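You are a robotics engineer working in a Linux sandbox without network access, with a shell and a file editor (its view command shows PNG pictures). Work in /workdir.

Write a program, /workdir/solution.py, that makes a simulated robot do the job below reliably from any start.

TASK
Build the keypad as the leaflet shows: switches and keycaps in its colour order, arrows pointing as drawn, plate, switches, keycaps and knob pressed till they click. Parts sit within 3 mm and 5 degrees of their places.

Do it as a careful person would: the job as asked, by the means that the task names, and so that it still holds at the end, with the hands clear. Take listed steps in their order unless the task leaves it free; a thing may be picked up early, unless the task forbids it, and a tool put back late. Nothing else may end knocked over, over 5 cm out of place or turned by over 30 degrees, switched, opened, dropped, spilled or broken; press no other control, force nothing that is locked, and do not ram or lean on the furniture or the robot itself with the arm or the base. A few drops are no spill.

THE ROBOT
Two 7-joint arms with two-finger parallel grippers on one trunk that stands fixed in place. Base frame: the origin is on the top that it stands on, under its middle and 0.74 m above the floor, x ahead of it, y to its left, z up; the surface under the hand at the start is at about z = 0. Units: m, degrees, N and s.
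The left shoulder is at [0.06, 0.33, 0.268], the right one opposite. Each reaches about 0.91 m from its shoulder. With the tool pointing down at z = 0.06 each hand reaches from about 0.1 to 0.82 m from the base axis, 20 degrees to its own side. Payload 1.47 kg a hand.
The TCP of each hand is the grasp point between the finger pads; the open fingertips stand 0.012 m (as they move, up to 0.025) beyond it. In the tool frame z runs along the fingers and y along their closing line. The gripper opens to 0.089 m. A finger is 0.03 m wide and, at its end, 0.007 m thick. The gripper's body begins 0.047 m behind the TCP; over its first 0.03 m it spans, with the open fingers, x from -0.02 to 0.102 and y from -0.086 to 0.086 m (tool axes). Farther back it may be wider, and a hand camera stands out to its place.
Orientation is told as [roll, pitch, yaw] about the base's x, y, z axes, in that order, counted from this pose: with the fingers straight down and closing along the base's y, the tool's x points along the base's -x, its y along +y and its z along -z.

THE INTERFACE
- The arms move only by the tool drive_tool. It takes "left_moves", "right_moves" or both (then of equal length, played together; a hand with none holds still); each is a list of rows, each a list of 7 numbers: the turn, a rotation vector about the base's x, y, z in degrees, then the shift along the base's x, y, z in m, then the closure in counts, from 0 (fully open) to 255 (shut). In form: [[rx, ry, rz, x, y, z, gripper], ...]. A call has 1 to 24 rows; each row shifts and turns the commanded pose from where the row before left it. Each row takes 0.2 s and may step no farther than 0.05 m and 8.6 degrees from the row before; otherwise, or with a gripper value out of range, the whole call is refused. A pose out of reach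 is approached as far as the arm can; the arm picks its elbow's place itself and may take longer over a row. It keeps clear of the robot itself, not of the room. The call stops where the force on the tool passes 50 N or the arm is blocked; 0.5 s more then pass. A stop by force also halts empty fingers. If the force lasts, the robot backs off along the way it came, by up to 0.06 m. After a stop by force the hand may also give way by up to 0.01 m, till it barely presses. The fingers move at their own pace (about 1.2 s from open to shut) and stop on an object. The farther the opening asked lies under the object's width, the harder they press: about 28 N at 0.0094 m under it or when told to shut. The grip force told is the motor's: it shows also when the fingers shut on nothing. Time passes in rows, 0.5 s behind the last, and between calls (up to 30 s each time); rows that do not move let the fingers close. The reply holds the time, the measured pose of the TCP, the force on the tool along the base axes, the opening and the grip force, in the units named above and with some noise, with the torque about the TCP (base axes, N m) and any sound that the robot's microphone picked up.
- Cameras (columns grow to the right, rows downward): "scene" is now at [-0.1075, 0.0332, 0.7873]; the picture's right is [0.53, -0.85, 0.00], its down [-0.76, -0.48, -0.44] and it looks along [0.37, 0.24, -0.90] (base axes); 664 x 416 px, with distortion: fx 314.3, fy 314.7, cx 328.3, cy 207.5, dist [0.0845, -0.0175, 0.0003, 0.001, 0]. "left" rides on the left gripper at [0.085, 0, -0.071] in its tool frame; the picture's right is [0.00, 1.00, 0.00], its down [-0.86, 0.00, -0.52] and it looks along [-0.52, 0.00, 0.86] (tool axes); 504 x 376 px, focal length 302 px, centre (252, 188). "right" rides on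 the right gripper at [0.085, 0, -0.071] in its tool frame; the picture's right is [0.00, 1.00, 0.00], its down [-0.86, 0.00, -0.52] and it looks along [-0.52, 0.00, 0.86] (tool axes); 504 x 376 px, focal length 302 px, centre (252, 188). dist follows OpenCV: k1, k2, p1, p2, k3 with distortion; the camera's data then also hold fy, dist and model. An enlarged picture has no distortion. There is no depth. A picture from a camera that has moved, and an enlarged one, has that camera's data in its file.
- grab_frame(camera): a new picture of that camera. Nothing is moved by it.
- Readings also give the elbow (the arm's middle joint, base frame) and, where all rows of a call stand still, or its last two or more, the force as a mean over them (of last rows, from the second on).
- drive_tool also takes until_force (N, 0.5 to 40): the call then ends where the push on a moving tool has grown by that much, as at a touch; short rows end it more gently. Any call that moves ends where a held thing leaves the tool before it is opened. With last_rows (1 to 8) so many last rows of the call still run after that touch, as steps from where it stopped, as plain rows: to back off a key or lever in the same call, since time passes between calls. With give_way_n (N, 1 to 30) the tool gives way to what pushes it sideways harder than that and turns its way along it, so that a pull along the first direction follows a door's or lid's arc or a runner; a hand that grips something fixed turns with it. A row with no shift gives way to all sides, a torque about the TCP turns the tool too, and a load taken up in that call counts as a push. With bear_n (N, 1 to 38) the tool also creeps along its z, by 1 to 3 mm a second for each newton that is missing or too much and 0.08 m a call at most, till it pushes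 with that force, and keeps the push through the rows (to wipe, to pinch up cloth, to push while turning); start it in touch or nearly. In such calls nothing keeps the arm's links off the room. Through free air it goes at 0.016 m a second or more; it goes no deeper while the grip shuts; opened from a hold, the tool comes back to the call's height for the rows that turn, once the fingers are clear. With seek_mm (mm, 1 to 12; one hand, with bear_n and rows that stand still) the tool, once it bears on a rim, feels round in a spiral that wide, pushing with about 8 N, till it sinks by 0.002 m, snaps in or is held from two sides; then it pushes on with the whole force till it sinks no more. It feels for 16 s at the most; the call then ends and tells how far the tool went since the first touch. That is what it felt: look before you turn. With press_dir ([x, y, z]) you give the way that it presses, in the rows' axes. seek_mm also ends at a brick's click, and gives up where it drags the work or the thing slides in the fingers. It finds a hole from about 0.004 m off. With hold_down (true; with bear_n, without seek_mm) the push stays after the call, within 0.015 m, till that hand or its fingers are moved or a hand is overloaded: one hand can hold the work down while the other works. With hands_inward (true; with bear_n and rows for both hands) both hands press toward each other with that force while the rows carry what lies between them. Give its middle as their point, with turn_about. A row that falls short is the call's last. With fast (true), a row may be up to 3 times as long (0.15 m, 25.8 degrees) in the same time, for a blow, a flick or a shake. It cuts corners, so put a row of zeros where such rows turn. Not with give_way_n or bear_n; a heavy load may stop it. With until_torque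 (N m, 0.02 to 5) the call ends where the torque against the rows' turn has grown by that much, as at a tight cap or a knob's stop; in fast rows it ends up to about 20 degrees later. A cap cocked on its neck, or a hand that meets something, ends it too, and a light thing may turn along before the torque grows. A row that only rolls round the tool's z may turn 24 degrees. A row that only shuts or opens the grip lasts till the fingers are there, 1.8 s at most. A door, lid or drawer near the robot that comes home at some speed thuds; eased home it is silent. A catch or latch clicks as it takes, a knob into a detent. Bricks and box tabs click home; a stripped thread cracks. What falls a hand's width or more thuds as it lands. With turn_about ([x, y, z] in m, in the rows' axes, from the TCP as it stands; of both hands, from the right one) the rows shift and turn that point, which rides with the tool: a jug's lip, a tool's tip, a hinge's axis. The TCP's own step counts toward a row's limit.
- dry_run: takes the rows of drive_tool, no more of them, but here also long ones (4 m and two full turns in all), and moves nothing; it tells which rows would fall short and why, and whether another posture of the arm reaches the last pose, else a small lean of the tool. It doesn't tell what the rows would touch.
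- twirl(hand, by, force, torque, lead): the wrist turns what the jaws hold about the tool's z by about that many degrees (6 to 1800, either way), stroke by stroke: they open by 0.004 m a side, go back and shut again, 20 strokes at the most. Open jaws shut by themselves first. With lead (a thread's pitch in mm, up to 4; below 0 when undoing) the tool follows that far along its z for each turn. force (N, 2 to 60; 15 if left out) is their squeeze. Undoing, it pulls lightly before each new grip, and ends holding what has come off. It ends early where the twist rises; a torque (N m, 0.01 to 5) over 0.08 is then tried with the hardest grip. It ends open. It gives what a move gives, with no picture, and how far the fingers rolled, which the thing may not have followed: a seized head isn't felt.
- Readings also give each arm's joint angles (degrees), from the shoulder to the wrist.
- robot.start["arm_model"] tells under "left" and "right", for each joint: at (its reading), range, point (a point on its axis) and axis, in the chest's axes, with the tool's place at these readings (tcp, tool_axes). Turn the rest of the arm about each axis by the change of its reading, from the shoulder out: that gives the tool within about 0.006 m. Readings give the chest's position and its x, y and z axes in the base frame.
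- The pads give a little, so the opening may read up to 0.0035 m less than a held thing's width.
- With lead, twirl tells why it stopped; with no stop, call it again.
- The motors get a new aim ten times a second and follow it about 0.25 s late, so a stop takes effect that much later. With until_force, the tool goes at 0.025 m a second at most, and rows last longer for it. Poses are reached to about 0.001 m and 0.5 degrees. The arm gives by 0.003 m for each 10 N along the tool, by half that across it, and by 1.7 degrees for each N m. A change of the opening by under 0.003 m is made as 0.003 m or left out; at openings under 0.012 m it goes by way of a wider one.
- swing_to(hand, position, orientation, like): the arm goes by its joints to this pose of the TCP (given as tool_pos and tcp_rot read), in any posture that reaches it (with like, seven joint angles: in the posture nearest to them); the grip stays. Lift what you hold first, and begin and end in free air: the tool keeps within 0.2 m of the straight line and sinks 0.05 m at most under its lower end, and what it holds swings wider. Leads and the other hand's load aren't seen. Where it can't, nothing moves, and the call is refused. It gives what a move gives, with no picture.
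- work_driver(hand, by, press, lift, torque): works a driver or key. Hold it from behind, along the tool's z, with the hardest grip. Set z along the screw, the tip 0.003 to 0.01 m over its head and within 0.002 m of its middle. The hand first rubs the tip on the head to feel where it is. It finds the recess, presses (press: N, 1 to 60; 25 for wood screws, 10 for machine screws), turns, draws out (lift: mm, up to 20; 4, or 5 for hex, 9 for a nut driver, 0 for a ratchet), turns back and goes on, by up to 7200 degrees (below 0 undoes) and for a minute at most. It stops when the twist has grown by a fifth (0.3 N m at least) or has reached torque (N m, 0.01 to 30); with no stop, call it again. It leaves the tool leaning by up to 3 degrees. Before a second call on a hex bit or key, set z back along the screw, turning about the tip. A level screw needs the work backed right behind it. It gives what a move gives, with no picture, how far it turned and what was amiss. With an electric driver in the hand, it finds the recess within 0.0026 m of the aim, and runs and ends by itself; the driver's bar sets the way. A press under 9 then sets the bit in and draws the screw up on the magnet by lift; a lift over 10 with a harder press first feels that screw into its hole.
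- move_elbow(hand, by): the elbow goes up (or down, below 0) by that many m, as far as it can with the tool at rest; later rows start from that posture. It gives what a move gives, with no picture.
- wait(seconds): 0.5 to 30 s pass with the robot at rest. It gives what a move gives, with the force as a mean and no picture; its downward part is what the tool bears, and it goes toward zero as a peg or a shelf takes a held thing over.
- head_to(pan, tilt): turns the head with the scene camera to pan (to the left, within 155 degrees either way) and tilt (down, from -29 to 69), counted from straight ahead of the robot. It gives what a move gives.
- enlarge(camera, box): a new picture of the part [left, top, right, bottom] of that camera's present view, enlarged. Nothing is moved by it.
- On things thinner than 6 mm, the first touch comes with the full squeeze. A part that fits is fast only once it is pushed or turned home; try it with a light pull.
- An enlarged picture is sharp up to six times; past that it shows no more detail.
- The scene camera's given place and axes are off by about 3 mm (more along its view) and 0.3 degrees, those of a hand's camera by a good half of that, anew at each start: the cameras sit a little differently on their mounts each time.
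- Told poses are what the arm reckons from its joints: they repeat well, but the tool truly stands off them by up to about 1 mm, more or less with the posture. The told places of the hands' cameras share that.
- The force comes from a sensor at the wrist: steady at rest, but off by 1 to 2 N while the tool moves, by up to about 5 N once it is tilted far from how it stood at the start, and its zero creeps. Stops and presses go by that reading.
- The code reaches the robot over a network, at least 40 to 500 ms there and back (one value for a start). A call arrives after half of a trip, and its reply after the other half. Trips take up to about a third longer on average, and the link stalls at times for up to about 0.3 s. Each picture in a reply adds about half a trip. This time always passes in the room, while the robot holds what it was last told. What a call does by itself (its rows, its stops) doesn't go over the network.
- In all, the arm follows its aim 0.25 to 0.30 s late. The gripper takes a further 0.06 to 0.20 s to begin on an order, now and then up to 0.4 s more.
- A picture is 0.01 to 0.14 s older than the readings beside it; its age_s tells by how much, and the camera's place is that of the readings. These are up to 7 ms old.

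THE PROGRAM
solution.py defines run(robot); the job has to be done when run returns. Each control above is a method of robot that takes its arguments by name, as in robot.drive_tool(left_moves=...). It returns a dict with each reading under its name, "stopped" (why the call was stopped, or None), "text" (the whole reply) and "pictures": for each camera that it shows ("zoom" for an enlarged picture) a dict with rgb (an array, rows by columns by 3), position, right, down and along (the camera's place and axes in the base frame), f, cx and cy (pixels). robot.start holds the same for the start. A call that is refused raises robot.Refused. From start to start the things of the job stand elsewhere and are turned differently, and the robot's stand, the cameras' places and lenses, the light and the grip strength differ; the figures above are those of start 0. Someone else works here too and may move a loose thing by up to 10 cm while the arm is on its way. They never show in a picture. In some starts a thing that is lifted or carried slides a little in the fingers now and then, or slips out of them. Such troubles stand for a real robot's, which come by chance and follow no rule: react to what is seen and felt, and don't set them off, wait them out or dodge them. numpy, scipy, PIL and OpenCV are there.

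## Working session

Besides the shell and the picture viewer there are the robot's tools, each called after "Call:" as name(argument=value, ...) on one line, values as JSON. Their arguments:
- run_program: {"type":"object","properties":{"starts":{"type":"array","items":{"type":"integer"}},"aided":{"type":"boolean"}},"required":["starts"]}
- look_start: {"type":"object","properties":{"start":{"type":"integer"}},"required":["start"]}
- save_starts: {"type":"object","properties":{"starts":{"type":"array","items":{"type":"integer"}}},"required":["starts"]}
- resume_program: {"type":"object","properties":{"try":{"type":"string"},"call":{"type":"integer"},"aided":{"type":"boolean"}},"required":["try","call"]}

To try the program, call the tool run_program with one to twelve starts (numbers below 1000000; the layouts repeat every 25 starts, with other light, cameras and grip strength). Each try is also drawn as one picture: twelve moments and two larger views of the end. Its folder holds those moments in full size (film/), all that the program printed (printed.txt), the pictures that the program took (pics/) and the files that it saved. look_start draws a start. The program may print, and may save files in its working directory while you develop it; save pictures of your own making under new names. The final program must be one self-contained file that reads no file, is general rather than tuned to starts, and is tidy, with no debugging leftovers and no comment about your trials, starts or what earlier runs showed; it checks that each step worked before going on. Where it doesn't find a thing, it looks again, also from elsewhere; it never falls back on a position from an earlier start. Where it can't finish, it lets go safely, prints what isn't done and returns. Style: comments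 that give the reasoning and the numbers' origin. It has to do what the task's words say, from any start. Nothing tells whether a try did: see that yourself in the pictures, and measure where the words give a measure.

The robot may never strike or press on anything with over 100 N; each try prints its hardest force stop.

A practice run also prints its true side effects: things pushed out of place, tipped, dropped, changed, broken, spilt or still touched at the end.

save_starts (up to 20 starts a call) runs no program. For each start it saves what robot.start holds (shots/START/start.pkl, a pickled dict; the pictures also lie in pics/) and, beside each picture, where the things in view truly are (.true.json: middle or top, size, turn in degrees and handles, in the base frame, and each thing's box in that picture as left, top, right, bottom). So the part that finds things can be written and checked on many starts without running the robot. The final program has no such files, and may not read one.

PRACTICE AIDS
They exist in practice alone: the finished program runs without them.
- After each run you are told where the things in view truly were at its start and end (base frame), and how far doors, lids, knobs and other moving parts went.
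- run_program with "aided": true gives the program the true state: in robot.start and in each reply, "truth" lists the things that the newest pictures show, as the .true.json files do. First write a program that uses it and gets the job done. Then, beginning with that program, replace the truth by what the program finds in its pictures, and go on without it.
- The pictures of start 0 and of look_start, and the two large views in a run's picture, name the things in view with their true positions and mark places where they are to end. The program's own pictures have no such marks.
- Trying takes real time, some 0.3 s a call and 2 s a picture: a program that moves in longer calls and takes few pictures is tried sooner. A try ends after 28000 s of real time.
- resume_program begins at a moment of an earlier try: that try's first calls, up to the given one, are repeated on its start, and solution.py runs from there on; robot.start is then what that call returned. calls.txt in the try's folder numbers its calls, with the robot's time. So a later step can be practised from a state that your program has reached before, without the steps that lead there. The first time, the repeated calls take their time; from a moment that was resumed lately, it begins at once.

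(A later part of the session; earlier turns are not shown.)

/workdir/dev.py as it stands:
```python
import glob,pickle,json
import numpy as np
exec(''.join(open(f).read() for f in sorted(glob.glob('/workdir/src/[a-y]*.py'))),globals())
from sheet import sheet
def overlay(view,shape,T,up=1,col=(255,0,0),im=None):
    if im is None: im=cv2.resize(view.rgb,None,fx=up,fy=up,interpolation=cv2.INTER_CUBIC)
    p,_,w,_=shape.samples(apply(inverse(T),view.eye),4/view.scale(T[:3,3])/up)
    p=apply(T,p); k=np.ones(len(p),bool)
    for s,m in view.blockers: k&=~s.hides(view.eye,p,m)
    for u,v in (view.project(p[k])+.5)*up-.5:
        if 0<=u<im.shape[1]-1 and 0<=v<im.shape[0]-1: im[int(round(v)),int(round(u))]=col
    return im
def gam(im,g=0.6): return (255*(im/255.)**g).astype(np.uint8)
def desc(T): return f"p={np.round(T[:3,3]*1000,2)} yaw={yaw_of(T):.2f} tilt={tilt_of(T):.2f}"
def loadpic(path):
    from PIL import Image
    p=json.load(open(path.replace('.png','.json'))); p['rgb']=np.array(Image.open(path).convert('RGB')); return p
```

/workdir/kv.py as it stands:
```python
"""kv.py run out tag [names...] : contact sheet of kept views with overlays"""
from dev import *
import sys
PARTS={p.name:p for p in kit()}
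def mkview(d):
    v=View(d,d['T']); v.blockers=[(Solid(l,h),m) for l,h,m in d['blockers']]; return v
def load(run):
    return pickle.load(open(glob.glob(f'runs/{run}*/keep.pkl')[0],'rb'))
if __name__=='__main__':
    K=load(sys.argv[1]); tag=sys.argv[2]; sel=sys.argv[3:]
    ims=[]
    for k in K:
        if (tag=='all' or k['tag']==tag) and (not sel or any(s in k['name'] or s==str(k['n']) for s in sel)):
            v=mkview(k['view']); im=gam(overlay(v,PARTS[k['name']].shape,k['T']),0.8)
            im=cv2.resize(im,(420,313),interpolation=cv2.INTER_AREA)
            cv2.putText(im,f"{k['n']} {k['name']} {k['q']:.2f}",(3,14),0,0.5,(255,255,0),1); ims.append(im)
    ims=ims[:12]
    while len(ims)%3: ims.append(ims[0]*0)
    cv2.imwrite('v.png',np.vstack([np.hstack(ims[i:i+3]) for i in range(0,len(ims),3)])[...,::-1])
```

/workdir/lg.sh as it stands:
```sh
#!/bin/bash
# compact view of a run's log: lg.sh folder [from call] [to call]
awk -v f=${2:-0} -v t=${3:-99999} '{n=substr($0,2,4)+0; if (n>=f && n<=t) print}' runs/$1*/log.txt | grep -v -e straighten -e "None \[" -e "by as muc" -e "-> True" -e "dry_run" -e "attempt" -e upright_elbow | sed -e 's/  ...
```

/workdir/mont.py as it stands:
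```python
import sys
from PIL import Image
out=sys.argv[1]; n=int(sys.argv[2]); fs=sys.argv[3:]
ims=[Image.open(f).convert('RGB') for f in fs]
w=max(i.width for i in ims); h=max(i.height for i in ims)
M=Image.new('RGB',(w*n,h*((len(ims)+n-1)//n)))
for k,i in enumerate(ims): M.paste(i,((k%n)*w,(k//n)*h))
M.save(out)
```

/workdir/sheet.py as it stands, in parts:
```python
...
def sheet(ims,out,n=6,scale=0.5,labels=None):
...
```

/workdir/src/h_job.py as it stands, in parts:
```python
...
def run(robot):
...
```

```bash
cd /workdir && ./lg.sh 030_start1 316 512 | grep -v -e "keypad moved" -e "see .* NO" -e "see .*keycap" -e "see knob" -e "see yellow"| cut -c1-150 | head -50; echo; echo ==== 2;  ./lg.sh 030_start2 40 512 | grep -e SETBACK -e stopped -e shift -e survey -e put_aside -e seated -e "out of" | cut -c1-170;  echo ==== 0;  ./lg.sh 030_start0 40 800 | grep -e SETBACK -e stopped -e shift -e survey -e put_aside -e seated -e "out of" -e "see orange" | cut -c1-170
```

```text
318 see blue switch (116.2,63.0,6.2 y74.5 t4.3) q=0.76 OK
321 take blue switch [4]
324 see blue switch (123.3,61.8,16.7 y75.0 t0.4) q=0.89 OK
328 see blue switch (122.5,61.8,16.7 y74.9 t0.2) q=0.83 OK
330 grasp G(fine=False askew=0 c=10.9 (11.0,0.0,31.4 y0.0 t0.0)) world (125.4,72.4,48.1 y0.0 t0.0) j [112.2, -34.9, -42.3, 166.0, -31.9, 46.0, -6.1]
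332 gripped 14.5
333 HEARD pop [0.0, -0.3, 0.0]
333 put_aside
334 in hand blue switch q=0.82 deg [ 0.1 -17.1 0.1] mm [-6.55 0.05 2.89] op=14.5
343 take blue switch [4]
347 see blue switch (210.2,122.5,1.3 y75.3 t0.9) q=0.81 OK
349 grasp G(fine=True askew=0 c=0.0 (5.0,0.0,31.3 y0.0 t0.0)) world (209.2,118.6,31.3 y0.0 t0.0) j [44.8, -26.5, 12.2, 169.9, 9.2, 36.2, -56.4]
351 gripped 14.5
352 insert
355 see case (133.3,90.9,0.2 y73.9 t0.0) q=0.71 OK
356 psf (0.2,-0.4,13.0 y0.1 t0.0) [ 0.2 -0.4 0.1]
357 in hand blue switch q=0.77 deg [-1.4 0.2 2. ] mm [ 0.54 0.59 -0.23] op=14.5
359 psf (0.2,0.5,4.1 y-0.0 t0.1) [ 0. -0.7 0.2]
360 psf (0.4,0.2,9.7 y-0.0 t0.1) [ 0.1 -0.3 0.1]
361 in hand blue switch q=0.75 deg [-1.8 0.2 2.3] mm [ 0.38 0.78 -0.4 ] op=14.5
363 psf (-0.3,-0.7,5.0 y0.1 t0.3) [ 0.1 -0.4 0.4]
364 psf (-0.3,-0.5,9.5 y0.1 t0.3) [ 0.2 -0.5 0. ]
365 in hand blue switch q=0.76 deg [-1.4 -0.2 1.8] mm [ 0.46 0.56 -0.14] op=14.5
367 psf (-0.3,0.8,3.8 y0.1 t0.4) [-0.1 -0.8 0.3]
368 psf (0.4,0.4,9.2 y0.1 t0.4) [-0.3 -0.3 0.1]
369 in hand blue switch q=0.77 deg [-0.9 0.2 1.3] mm [ 0.6 0.31 -0.22] op=14.5
371 psf (-0.2,-0.2,4.5 y-0.0 t0.3) [-0.3 -0.3 0.3]
372 psf (0.3,-1.0,9.2 y-0.0 t0.3) [ 0. -0.4 0.2]
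373 in hand blue switch q=0.80 deg [-1. 0.2 1.5] mm [ 0.58 0.37 -0.21] op=14.5
375 psf (-0.3,0.7,0.2 y-0.2 t0.2) [ 0. -0.7 0. ]
380 see case (133.6,90.9,-0.1 y74.0 t0.5) q=0.64 OK
381 seated blue switch (0.3,0.2,0.5 y1.3 t0.4) q=0.88
384 take brown switch [4]
388 see brown switch (180.8,436.1,0.6 y26.6 t0.2) q=0.93 OK
390 grasp G(fine=False askew=0 c=9.1 (10.0,-0.0,28.5 y180.0 t10.0)) world (189.2,440.3,28.5 y-153.4 t10.0) j [7.7, -58.3, -57.2, 172.9, -48.9, 71.2, 2
392 gripped 15.1
393 put_aside
394 in hand brown switch q=0.85 deg [0. 0.2 0.5] mm [ 0.06 -0.02 0.39] op=15.1
403 take brown switch [4]
407 see brown switch (264.7,186.2,1.0 y26.3 t0.6) q=0.87 OK
409 grasp G(fine=True askew=0 c=0.0 (5.0,0.0,31.3 y0.0 t0.0)) world (268.6,188.1,31.3 y0.0 t0.0) j [31.4, -27.7, 3.6, 171.0, 2.7, 36.8, 58.4]
411 gripped 14.5
412 insert
415 SETBACK the case has moved
416 gripped 14.5
416 survey [1]
430 see case (127.4,71.3,0.6 y74.0 t0.5) q=0.87 OK
441 put_aside
442 in hand brown switch q=0.66 deg [ 1.6 0.6 -1.7] mm [ 0.51 -0.64 -1.38] op=14.5
448 orient

==== 2
87 seated board (-0.2,-0.4,-1.0 y-0.2 t0.1) q=0.81
123 seated plate (-0.2,-0.0,-0.3 y-0.0 t0.3) q=0.90
154 seated red switch (0.1,-0.0,0.3 y0.1 t0.2) q=0.90
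211 seated blue switch (0.1,-0.0,-0.0 y0.0 t0.2) q=0.82
215 SETBACK the brown switch has moved
216 survey [2]
276 seated brown switch (0.1,0.0,0.0 y0.1 t0.3) q=0.84
321 SETBACK the yellow switch doesn't go into its seat
323 put_aside
377 seated yellow switch (3.6,0.3,4.8 y0.0 t2.4) q=0.57
377 SETBACK the yellow switch isn't in its place
381 SETBACK the yellow switch has moved
381 survey [2]
422 put_aside
428 SETBACK the arm was stopped on its way
431 put_aside
435 stopped: stopped in row 1 (left hand): the force on the tool passed its limit a [0.314, 0.2311, 0.0494] [3.4, 1.4, 0.2]
435 SETBACK the arm was stopped on its way
438 put_aside
442 stopped: stopped in row 1 (left hand): the force on the tool passed its limit a [0.3304, 0.2315, 0.0514] [0.0, 0.9, 2.1]
442 SETBACK the arm was stopped on its way
444 put_aside
448 stopped: stopped in row 1 (left hand): the force on the tool passed its limit a [0.3399, 0.2322, 0.0626] [0.5, 0.2, 1.2]
448 SETBACK the arm was stopped on its way
==== 0
57 stopped: stopped in row 3 (left hand): the held thing left the tool; the comman [0.2071, 0.0639, 0.0868] [0.2, 0.1, -0.1]
57 SETBACK the board slipped out of the fingers
58 survey [2]
88 see orange keycap (290.2,526.6,0.1 y-10.2 t0.3) q=0.87 OK
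126 seated board (-0.3,-0.0,-0.8 y-0.0 t0.9) q=0.81
162 seated plate (-0.1,0.0,-0.0 y0.0 t0.4) q=0.95
171 put_aside
223 SETBACK the red switch doesn't go into its seat
225 put_aside
264 seated red switch (0.3,0.0,0.4 y0.2 t0.1) q=0.91
268 SETBACK the blue switch has moved
269 survey [2]
296 see orange keycap (290.2,526.7,0.1 y79.7 t0.4) q=0.86 OK
332 seated blue switch (0.4,0.0,0.6 y0.2 t0.2) q=0.88
341 put_aside
382 seated brown switch (0.5,0.0,0.7 y0.1 t0.3) q=0.91
423 seated yellow switch (0.8,-0.1,0.9 y-0.0 t0.1) q=0.92
456 seated green keycap (0.2,0.0,0.5 y-0.1 t0.1) q=0.81
460 see orange keycap (291.1,527.4,0.3 y79.7 t0.2) q=0.85 OK
467 stopped: stopped in row 21 (left hand): the held thing left the tool; the comma [0.4019, 0.2124, 0.0955] [-1.0, 0.2, -0.7]
467 SETBACK the arm was stopped on its way
468 survey [2]
485 see orange keycap (390.3,309.8,0.2 y40.5 t7.1) q=0.58 NO 
495 see orange keycap (264.8,-201.0,5.8 y26.1 t0.3) q=0.28 NO 
510 see orange keycap (390.1,309.5,0.4 y40.4 t6.8) q=0.57 NO 
523 SETBACK the case is nowhere to be seen
526 survey [2]
544 see orange keycap (390.2,309.6,0.5 y40.8 t7.1) q=0.58 NO 
563 see orange keycap (390.3,309.9,0.3 y40.6 t7.1) q=0.58 NO 
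569 see orange keycap (633.4,621.4,0.0 y-5.8 t0.2) q=0.04 NO 
572 SETBACK the orange keycap is nowhere to be seen
572 survey [2]
590 see orange keycap (390.3,309.7,0.3 y40.7 t7.1) q=0.58 NO 
596 see orange keycap (264.3,-200.6,6.0 y20.4 t1.5) q=0.29 NO 
609 see orange keycap (390.3,309.9,0.6 y40.5 t7.1) q=0.58 NO 
615 see orange keycap (633.4,618.3,0.0 y81.4 t0.2) q=0.04 NO 
616 see orange keycap (641.0,568.8,-2.6 y3.8 t25.0) q=0.32 NO 
616 SETBACK the orange keycap is nowhere to be seen
616 survey [2]
633 see orange keycap (390.2,309.8,0.7 y40.5 t7.0) q=0.56 NO 
652 see orange keycap (390.5,309.8,0.3 y40.7 t6.9) q=0.56 NO 
658 see orange keycap (633.6,622.6,-0.0 y-3.8 t0.2) q=0.04 NO 
661 SETBACK the orange keycap is nowhere to be seen
661 survey [2]
679 see orange keycap (390.2,309.8,0.4 y40.6 t7.1) q=0.57 NO 
698 see orange keycap (390.4,309.8,0.1 y40.6 t6.8) q=0.57 NO 
704 see orange keycap (639.2,618.6,0.9 y75.8 t33.1) q=0.10 NO 
707 SETBACK the orange keycap is nowhere to be seen
707 survey [2]
725 see orange keycap (390.3,309.8,0.7 y40.6 t7.2) q=0.59 NO 
744 see orange keycap (390.6,309.8,0.3 y40.6 t7.0) q=0.59 NO 
750 see orange keycap (638.8,619.3,0.0 y-9.6 t0.1) q=0.08 NO 
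753 SETBACK the orange keycap is nowhere to be seen
```

```bash
cd /workdir && cat > kv2.py <<'E'
"""kv2.py run:n[:r] ... : contact sheet of kept views (r = raw)"""
from kv import *
ims=[];lab=[]
for a in sys.argv[1:]:
    run,n,*raw=a.split(':')
    k=[k for k in load(run) if k['n']==int(n)][-1]
    v=mkview(k['view']); ims.append(gam(v.rgb if raw else overlay(v,PARTS[k['name']].shape,k['T']),0.8)); lab.append(f"{run[-1]}:{n} {k['name']} {k['q']:.2f}")
sheet(ims,'v.png',3,0.8,lab)
E
python3 kv2.py 030_start0:485:r 030_start1:228 030_start1:415 030_start2:377 030_start3:213:r 030_start1:116 030_start1:380 030_start3:107 030_start3:142
```

```text
(no output)
```

View /workdir/v.png

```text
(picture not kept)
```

```bash
cd /workdir && ./lg.sh 030_start2 277 436 | grep -v -e "keypad moved" -e "see .*keycap" -e "see knob" | cut -c1-150 | sed 's/ j \[.*//' | awk 'NR<12 || NR>26'
```

```text
280 see yellow switch (259.1,394.4,6.8 y24.1 t0.2) q=0.89 OK
282 grasp G(fine=True askew=0 c=0.0 (5.0,0.0,31.3 y0.0 t0.0)) world (260.9,390.2,37.3 y0.0 t0.0)
284 gripped 14.4
285 insert
288 see case (204.5,164.6,0.0 y5.1 t0.2) q=0.88 OK
289 psf (0.1,0.3,11.9 y-0.1 t0.1) [0.1 0.5 0.1]
290 in hand yellow switch q=0.86 deg [ 1.7 -0.5 -1.8] mm [-0.18 -0.73 0.01] op=14.4
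292 psf (-0.4,-0.0,3.2 y0.1 t0.3) [-0.1 0.4 0.1]
293 psf (-0.3,0.0,9.8 y0.2 t0.3) [ 0.2 0. -0.2]
294 in hand yellow switch q=0.85 deg [ 1.5 -0.4 -1.9] mm [-0.09 -0.71 0.06] op=14.4
296 psf (1.0,0.3,4.9 y-0.1 t0.5) [0.1 0.4 0.3]
317 psf (1.4,0.3,8.9 y0.2 t0.2) [ 0.1 0.2 -0.1]
318 in hand yellow switch q=0.86 deg [-1.2 -0.4 1.1] mm [-0.08 0.44 0.03] op=14.4
320 psf (-1.0,-0.2,4.7 y-0.3 t0.6) [0.6 0.2 0.2]
321 SETBACK the yellow switch doesn't go into its seat
323 gripped 14.4
323 put_aside
324 in hand yellow switch q=0.80 deg [-1.8 -0.1 1.5] mm [-0.04 0.62 -0.05] op=14.4
330 take yellow switch [4]
334 see yellow switch (310.2,212.2,0.2 y6.1 t0.4) q=0.95 OK
336 grasp G(fine=True askew=0 c=0.0 (5.0,0.0,31.3 y0.0 t0.0)) world (315.0,212.7,31.3 y0.0 t0.0)
338 gripped 14.4
339 insert
342 see case (204.2,164.8,0.0 y5.1 t0.2) q=0.89 OK
343 psf (-0.6,0.0,11.3 y0.2 t0.1) [ 0.3 0.3 -0.1]
344 in hand yellow switch q=0.85 deg [ 1.1 -0. -1.6] mm [ 0.91 -0.55 0.25] op=14.4
346 psf (0.0,-0.3,4.1 y0.1 t0.2) [-0.1 0.2 0.3]
347 psf (-0.1,-0.1,9.3 y0.1 t0.2) [0.2 0.1 0.1]
348 in hand yellow switch q=0.84 deg [ 1.5 0.1 -1.9] mm [ 0.9 -0.71 0.22] op=14.4
350 psf (-0.2,0.3,3.8 y-0.1 t0.1) [-0.2 0.1 0.2]
351 psf (0.1,0.2,9.3 y-0.1 t0.1) [0. 0.4 0.1]
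352 in hand yellow switch q=0.83 deg [ 1.4 0.1 -2.1] mm [ 0.92 -0.71 0.21] op=14.4
354 psf (1.1,-0.2,4.9 y0.3 t0.1) [0. 0.5 0.8]
355 psf (1.2,-0.3,9.4 y-0.2 t0.1) [ 0.2 0.2 -0.3]
356 in hand yellow switch q=0.84 deg [ 1.3 0.1 -2.1] mm [ 0.93 -0.68 0.18] op=14.4
358 psf (-0.5,0.1,4.0 y-0.3 t0.1) [0.7 0.6 0.6]
359 psf (-0.4,0.4,8.6 y-0.3 t0.1) [0.1 0.1 0.1]
360 in hand yellow switch q=0.85 deg [ 1.4 -0.2 -1.8] mm [ 1. -0.7 0.4] op=14.4
362 psf (-0.7,0.5,0.9 y0.1 t0.2) [0. 0.4 0.9]
363 press yellow switch
371 HEARD snap [-1.3, 3.0, 12.6]
376 see case (204.4,164.9,-0.2 y5.1 t0.2) q=0.88 OK
377 seated yellow switch (3.6,0.3,4.8 y0.0 t2.4) q=0.57
377 SETBACK the yellow switch isn't in its place
377 take yellow switch [4]
381 see yellow switch (222.4,166.5,24.4 y5.0 t4.3) q=0.55 NO 
381 SETBACK the yellow switch has moved
381 survey [2]
399 see case (203.5,163.6,-0.4 y5.1 t0.8) q=0.75 OK
400 see yellow switch (106.3,205.8,-0.0 y77.3 t1.2) q=0.24 NO 
410 see yellow switch (214.6,163.7,12.6 y5.1 t1.3) q=0.91 OK
410 take yellow switch [4]
413 see yellow switch (215.3,165.3,15.8 y5.2 t0.2) q=0.81 OK
417 see yellow switch (214.4,165.4,16.7 y5.0 t0.1) q=0.76 OK
419 grasp G(fine=False askew=0 c=10.9 (11.0,0.0,31.4 y0.0 t0.0)) world (225.4,166.4,48.0 y0.0 t0.0)
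421 gripped 14.0
422 put_aside
423 in hand yellow switch q=0.74 deg [ 0.5 1. -0.7] mm [-0.11 -0.27 0.75] op=14.0
428 SETBACK the arm was stopped on its way
431 gripped 14.4
431 put_aside
432 in hand yellow switch q=0.72 deg [-0.4 2.8 -1.1] mm [ 1.06 -0.08 -0.54] op=14.4
435 HEARD pop [3.4, 1.4, 0.2]
435 stopped: stopped in row 1 (left hand): the force on the tool passed its limit a [0.314, 0.2311, 0.0494] [3.4, 1.4, 0.2]
435 SETBACK the arm was stopped on its way
```

```bash
cd /workdir
cat > ex/x0.py <<'E'
def show(r,*k): print(r['t'],r['left_tool_pos'],r['left_tcp_rot'],r['left_wrist_force'],r['left_opening'],r.get('heard'),r['stopped'],[(q,str(v)[:200]) for q,v in r.items() if not any(w in q for w in ('right','chest','head','joint','elbow','pictures','text','arm_model','_pos','_rot','force','moment','opening','stopped','heard')) and q!='t'])
E
cat ex/x0.py > solution.py; cat >> solution.py <<'E'
def run(robot):
    show(robot.start)
    robot.grab_frame(camera='left')
    for i in range(3):
        r=robot.drive_tool(left_moves=[[0,0,0,0,0,-0.0025,255]]*2,until_force=3); show(r)
        robot.grab_frame(camera='left')
E
sed -n 110,116p runs/030_start3/calls.txt
```

```text
110 140.5 s enlarge
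111 140.9 s dry_run
112 143.6 s drive_tool
113 144.3 s drive_tool
114 146.1 s drive_tool
115 146.7 s drive_tool
116 146.9 s dry_run
```

Call:
resume_program(try="030_start3", call=113)

```text
start 3: the program ran to its end; ended at 148 s after 7 calls; force stops 0; side effects: wkp plate is still touched; picture: runs/031_start3/film.png
truly, at the start (base frame, m): keypad case middle [0.268, 0.229, 0.01], turned -77.0 degrees; keypad board middle [0.38, 0.143, 0.014], turned 23.0 degrees; switch plate middle [0.27, 0.04, 0.017], turned -90.0 degrees; red key switch middle [0.168, 0.212, 0.008], turned -166.0 degrees; blue key switch middle [0.375, 0.363, 0.014], turned 176.0 degrees; brown key switch middle [0.073, 0.248, 0.008], turned 38.0 degrees; yellow key switch middle [0.119, 0.184, 0.008], turned 141.0 degrees; green keycap middle [0.394, 0.4, 0.008], turned 15.0 degrees; orange keycap middle [0.401, 0.282, 0.006], turned 88.0 degrees; volume knob middle [0.151, 0.258, 0.008], turned -22.0 degrees; phone case pack middle [0.748, 0.016, 0.248], turned -90.0 degrees; leaflet middle [0.551, 0.23, 0.133], turned -91.0 degrees; earphone pack middle [0.738, -0.137, 0.248], turned -90.0 degrees; switch holder middle [0.272, 0.384, 0.003], turned -91.0 degrees; plate holder middle [0.27, 0.04, 0.007], turned -90.0 degrees; scrap tray middle [0.31, -0.14, 0.013], turned -90.0 degrees
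truly, at the end (base frame, m): keypad case middle [0.268, 0.229, 0.01], turned -77.0 degrees; keypad board middle [0.268, 0.229, 0.022], turned -77.0 degrees; switch plate middle [0.373, 0.207, 0.002], turned -48.0 degrees; red key switch middle [0.168, 0.212, 0.008], turned -166.0 degrees; blue key switch middle [0.375, 0.363, 0.014], turned 176.0 degrees; brown key switch middle [0.073, 0.248, 0.008], turned 38.0 degrees; yellow key switch middle [0.119, 0.184, 0.008], turned 141.0 degrees; green keycap middle [0.394, 0.4, 0.008], turned 15.0 degrees; orange keycap middle [0.401, 0.282, 0.006], turned 88.0 degrees; purple keycap middle [0.29, 0.517, 0.006], turned 5.0 degrees; volume knob middle [0.151, 0.258, 0.008], turned -22.0 degrees; leaflet middle [0.551, 0.23, 0.133], turned -91.0 degrees; plate holder middle [0.27, 0.04, 0.007], turned -90.0 degrees; switch holder middle [0.272, 0.384, 0.003], turned -91.0 degrees; clear dome middle [0.345, -0.453, 0.026], turned -90.0 degrees; camera parts holder middle [0.28, -0.495, 0.003], turned -90.0 degrees
144.3 [0.3717, 0.2045, 0.0351] [0.1, 0.3, 133.1] [0.4, -0.1, -0.6] 0.05 None None []
145.5 [0.372, 0.2043, 0.0298] [0.1, 0.2, 133.0] [0.5, 0.0, -0.8] 0.05 None None []
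146.7 [0.3713, 0.2049, 0.0287] [0.1, 0.2, 133.1] [0.6, 0.0, -0.5] 0.05 None stopped in row 2 (left hand): the force on the tool changed by as much as was asked; the commanded pose now lies on the row's line, as far along as the tool got []
147.9 [0.3727, 0.2036, 0.0296] [-0.3, 0.0, 133.1] [-1.2, -1.0, 3.5] 0.0312 None stopped in row 2 (left hand): the force on the tool changed by as much as was asked; the commanded pose now lies on the row's line, as far along as the tool got []
```

```bash
cd /workdir && python3 mont.py v.png 2 $(ls runs/031_start3/pics/*left*.png | tail -4)
```

```text
(no output)
```

View /workdir/v.png

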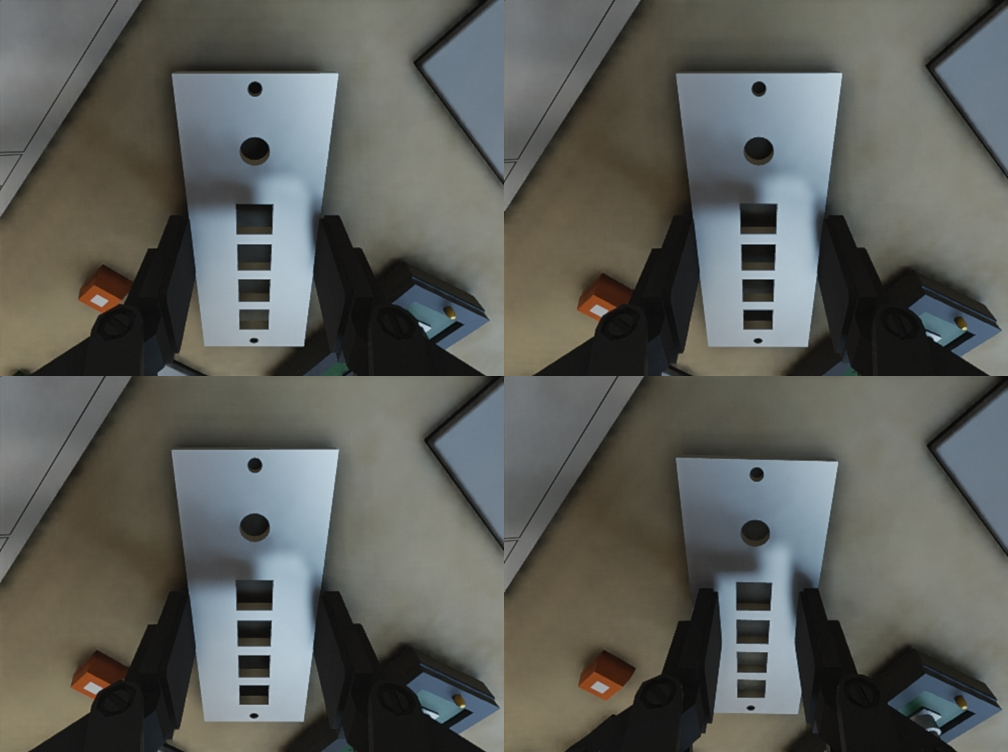

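```bash
cd /workdir && cat ex/x0.py > solution.py; cat >> solution.py <<'E'
import numpy as np
def run(robot):
    r=robot.start; p0=np.array(r['left_tool_pos']); show(r)
    def to(p,**k):
        nonlocal r
        d=np.array(p)-r['left_tool_pos']; n=max(1,int(np.ceil(np.abs(d).max()/0.002)))
        r=robot.drive_tool(left_moves=[[0,0,0,*map(float,d/n),255]]*n,**k); return r
    for off in ((1.5,1.0),(-0.8,-1.2)):
        to(p0+np.array([*off,-3])*.001)
        show(to(p0+np.array([*off,-12])*.001,until_force=3))
        r=robot.drive_tool(left_moves=[[0,0,0,0,0,0,255]]*2,bear_n=8,seek_mm=3); show(r); print([l for l in r['text'].split('\n') if not l.startswith(('left_','right_','chest','head','t:'))])
        robot.enlarge(camera='left',box=[170,130,334,254])
        to(np.array(r['left_tool_pos'])+(0,0,.008)); to(p0)
        robot.enlarge(camera='left',box=[170,130,334,254])
E
```

```text
(no output)
```

Call:
resume_program(try="030_start2", call=344)

```text
start 2: the program ran to its end; ended at 495 s after 14 calls; force stops 0; side effects: wkp plate is still touched; wkp switch3 is still touched; picture: runs/032_start2/film.png
truly, at the start (base frame, m): keypad case middle [0.203, 0.164, 0.01], turned 5.0 degrees; keypad board middle [0.112, -0.052, 0.017], turned -121.0 degrees; switch plate middle [0.217, 0.027, 0.017], turned -96.0 degrees; red key switch middle [0.372, 0.222, 0.008], turned 153.0 degrees; blue key switch middle [0.325, 0.253, 0.008], turned -65.0 degrees; brown key switch middle [0.345, 0.421, 0.014], turned 9.0 degrees; green keycap middle [0.332, 0.33, 0.012], turned 116.0 degrees; orange keycap middle [0.058, 0.13, 0.006], turned 57.0 degrees; purple keycap middle [0.306, 0.149, 0.006], turned 79.0 degrees; teal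 keycap middle [0.277, 0.472, 0.006], turned 95.0 degrees; volume knob middle [0.107, 0.203, 0.008], turned -78.0 degrees; phone case pack middle [0.698, -0.034, 0.248], turned -90.0 degrees; leaflet middle [0.499, 0.188, 0.133], turned -90.0 degrees; earphone pack middle [0.687, -0.187, 0.248], turned -90.0 degrees; switch holder middle [0.248, 0.359, 0.003], turned -88.0 degrees; plate holder middle [0.217, 0.027, 0.007], turned -96.0 degrees
truly, at the end (base frame, m): keypad case middle [0.203, 0.164, 0.021], turned 7.0 degrees; keypad board middle [0.202, 0.164, 0.033], turned 7.0 degrees; switch plate middle [0.202, 0.164, 0.03], turned 7.0 degrees; red key switch middle [0.157, 0.159, 0.032], turned -83.0 degrees; blue key switch middle [0.176, 0.161, 0.033], turned 97.0 degrees; brown key switch middle [0.195, 0.163, 0.034], turned 97.0 degrees; yellow key switch middle [0.214, 0.166, 0.036], turned 7.0 degrees; green keycap middle [0.332, 0.33, 0.012], turned 116.0 degrees; orange keycap middle [0.058, 0.13, 0.006], turned 57.0 degrees; teal keycap middle [0.277, 0.472, 0.006], turned 95.0 degrees; volume knob middle [0.107, 0.203, 0.008], turned -78.0 degrees; plate holder middle [0.217, 0.027, 0.007], turned -96.0 degrees; switch holder middle [0.248, 0.359, 0.003], turned -88.0 degrees; leaflet middle [0.499, 0.188, 0.133], turned -90.0 degrees; clear dome middle [0.295, -0.503, 0.026], turned -90.0 degrees; leaflet middle [0.499, -0.4, 0.133], turned -90.0 degrees
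457.1 [0.221, 0.1672, 0.059] [0.1, -0.4, -174.8] [0.2, 0.1, -0.5] 0.0144 None None [('3.52 times; it has an f, cx and cy of its own', '')]
459.9 [0.2225, 0.1672, 0.0517] [0.1, -0.4, -174.8] [-0.1, -0.2, 0.3] 0.0144 None stopped in row 4 (left hand): the force on the tool changed by as much as was asked; the commanded pose now lies on the row's line, as far along as the tool got []
467.3 [0.2215, 0.1687, 0.0473] [-0.2, -0.4, -173.8] [-0.3, 0.2, 1.1] 0.0144 snap stopped in row 2 (left hand): it sank and bears again, or is held from two sides; the commanded pose is now the measured one [('the left tool went since the first touch', '[-0.0012, 0.0016, -0.0044]')]
["left joints allow a turn about the tool's z of: [270.0, -30.0]", 'the left tool went since the first touch: [-0.0012, 0.0016, -0.0044]', 'heard: snap', 'stopped in row 2 (left hand): it sank and bears again, or is held from two sides; the commanded pose is now the measured one']
473.9 [0.2204, 0.1663, 0.0494] [-0.1, -0.6, -173.7] [0.7, 0.1, -5.4] 0.0144 None stopped in row 5 (left hand): the force on the tool changed by as much as was asked; the commanded pose now lies on the row's line, as far along as the tool got []
491.2 [0.2187, 0.1688, 0.0476] [0.1, -1.0, -173.9] [-2.9, -3.8, 0.9] 0.0144 None None [('the left tool went since the first touch', '[-0.0015, 0.0032, 0.0001]')]
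["left joints allow a turn about the tool's z of: [270.0, -20.0]", 'the left tool went since the first touch: [-0.0015, 0.0032, 0.0001]']
```

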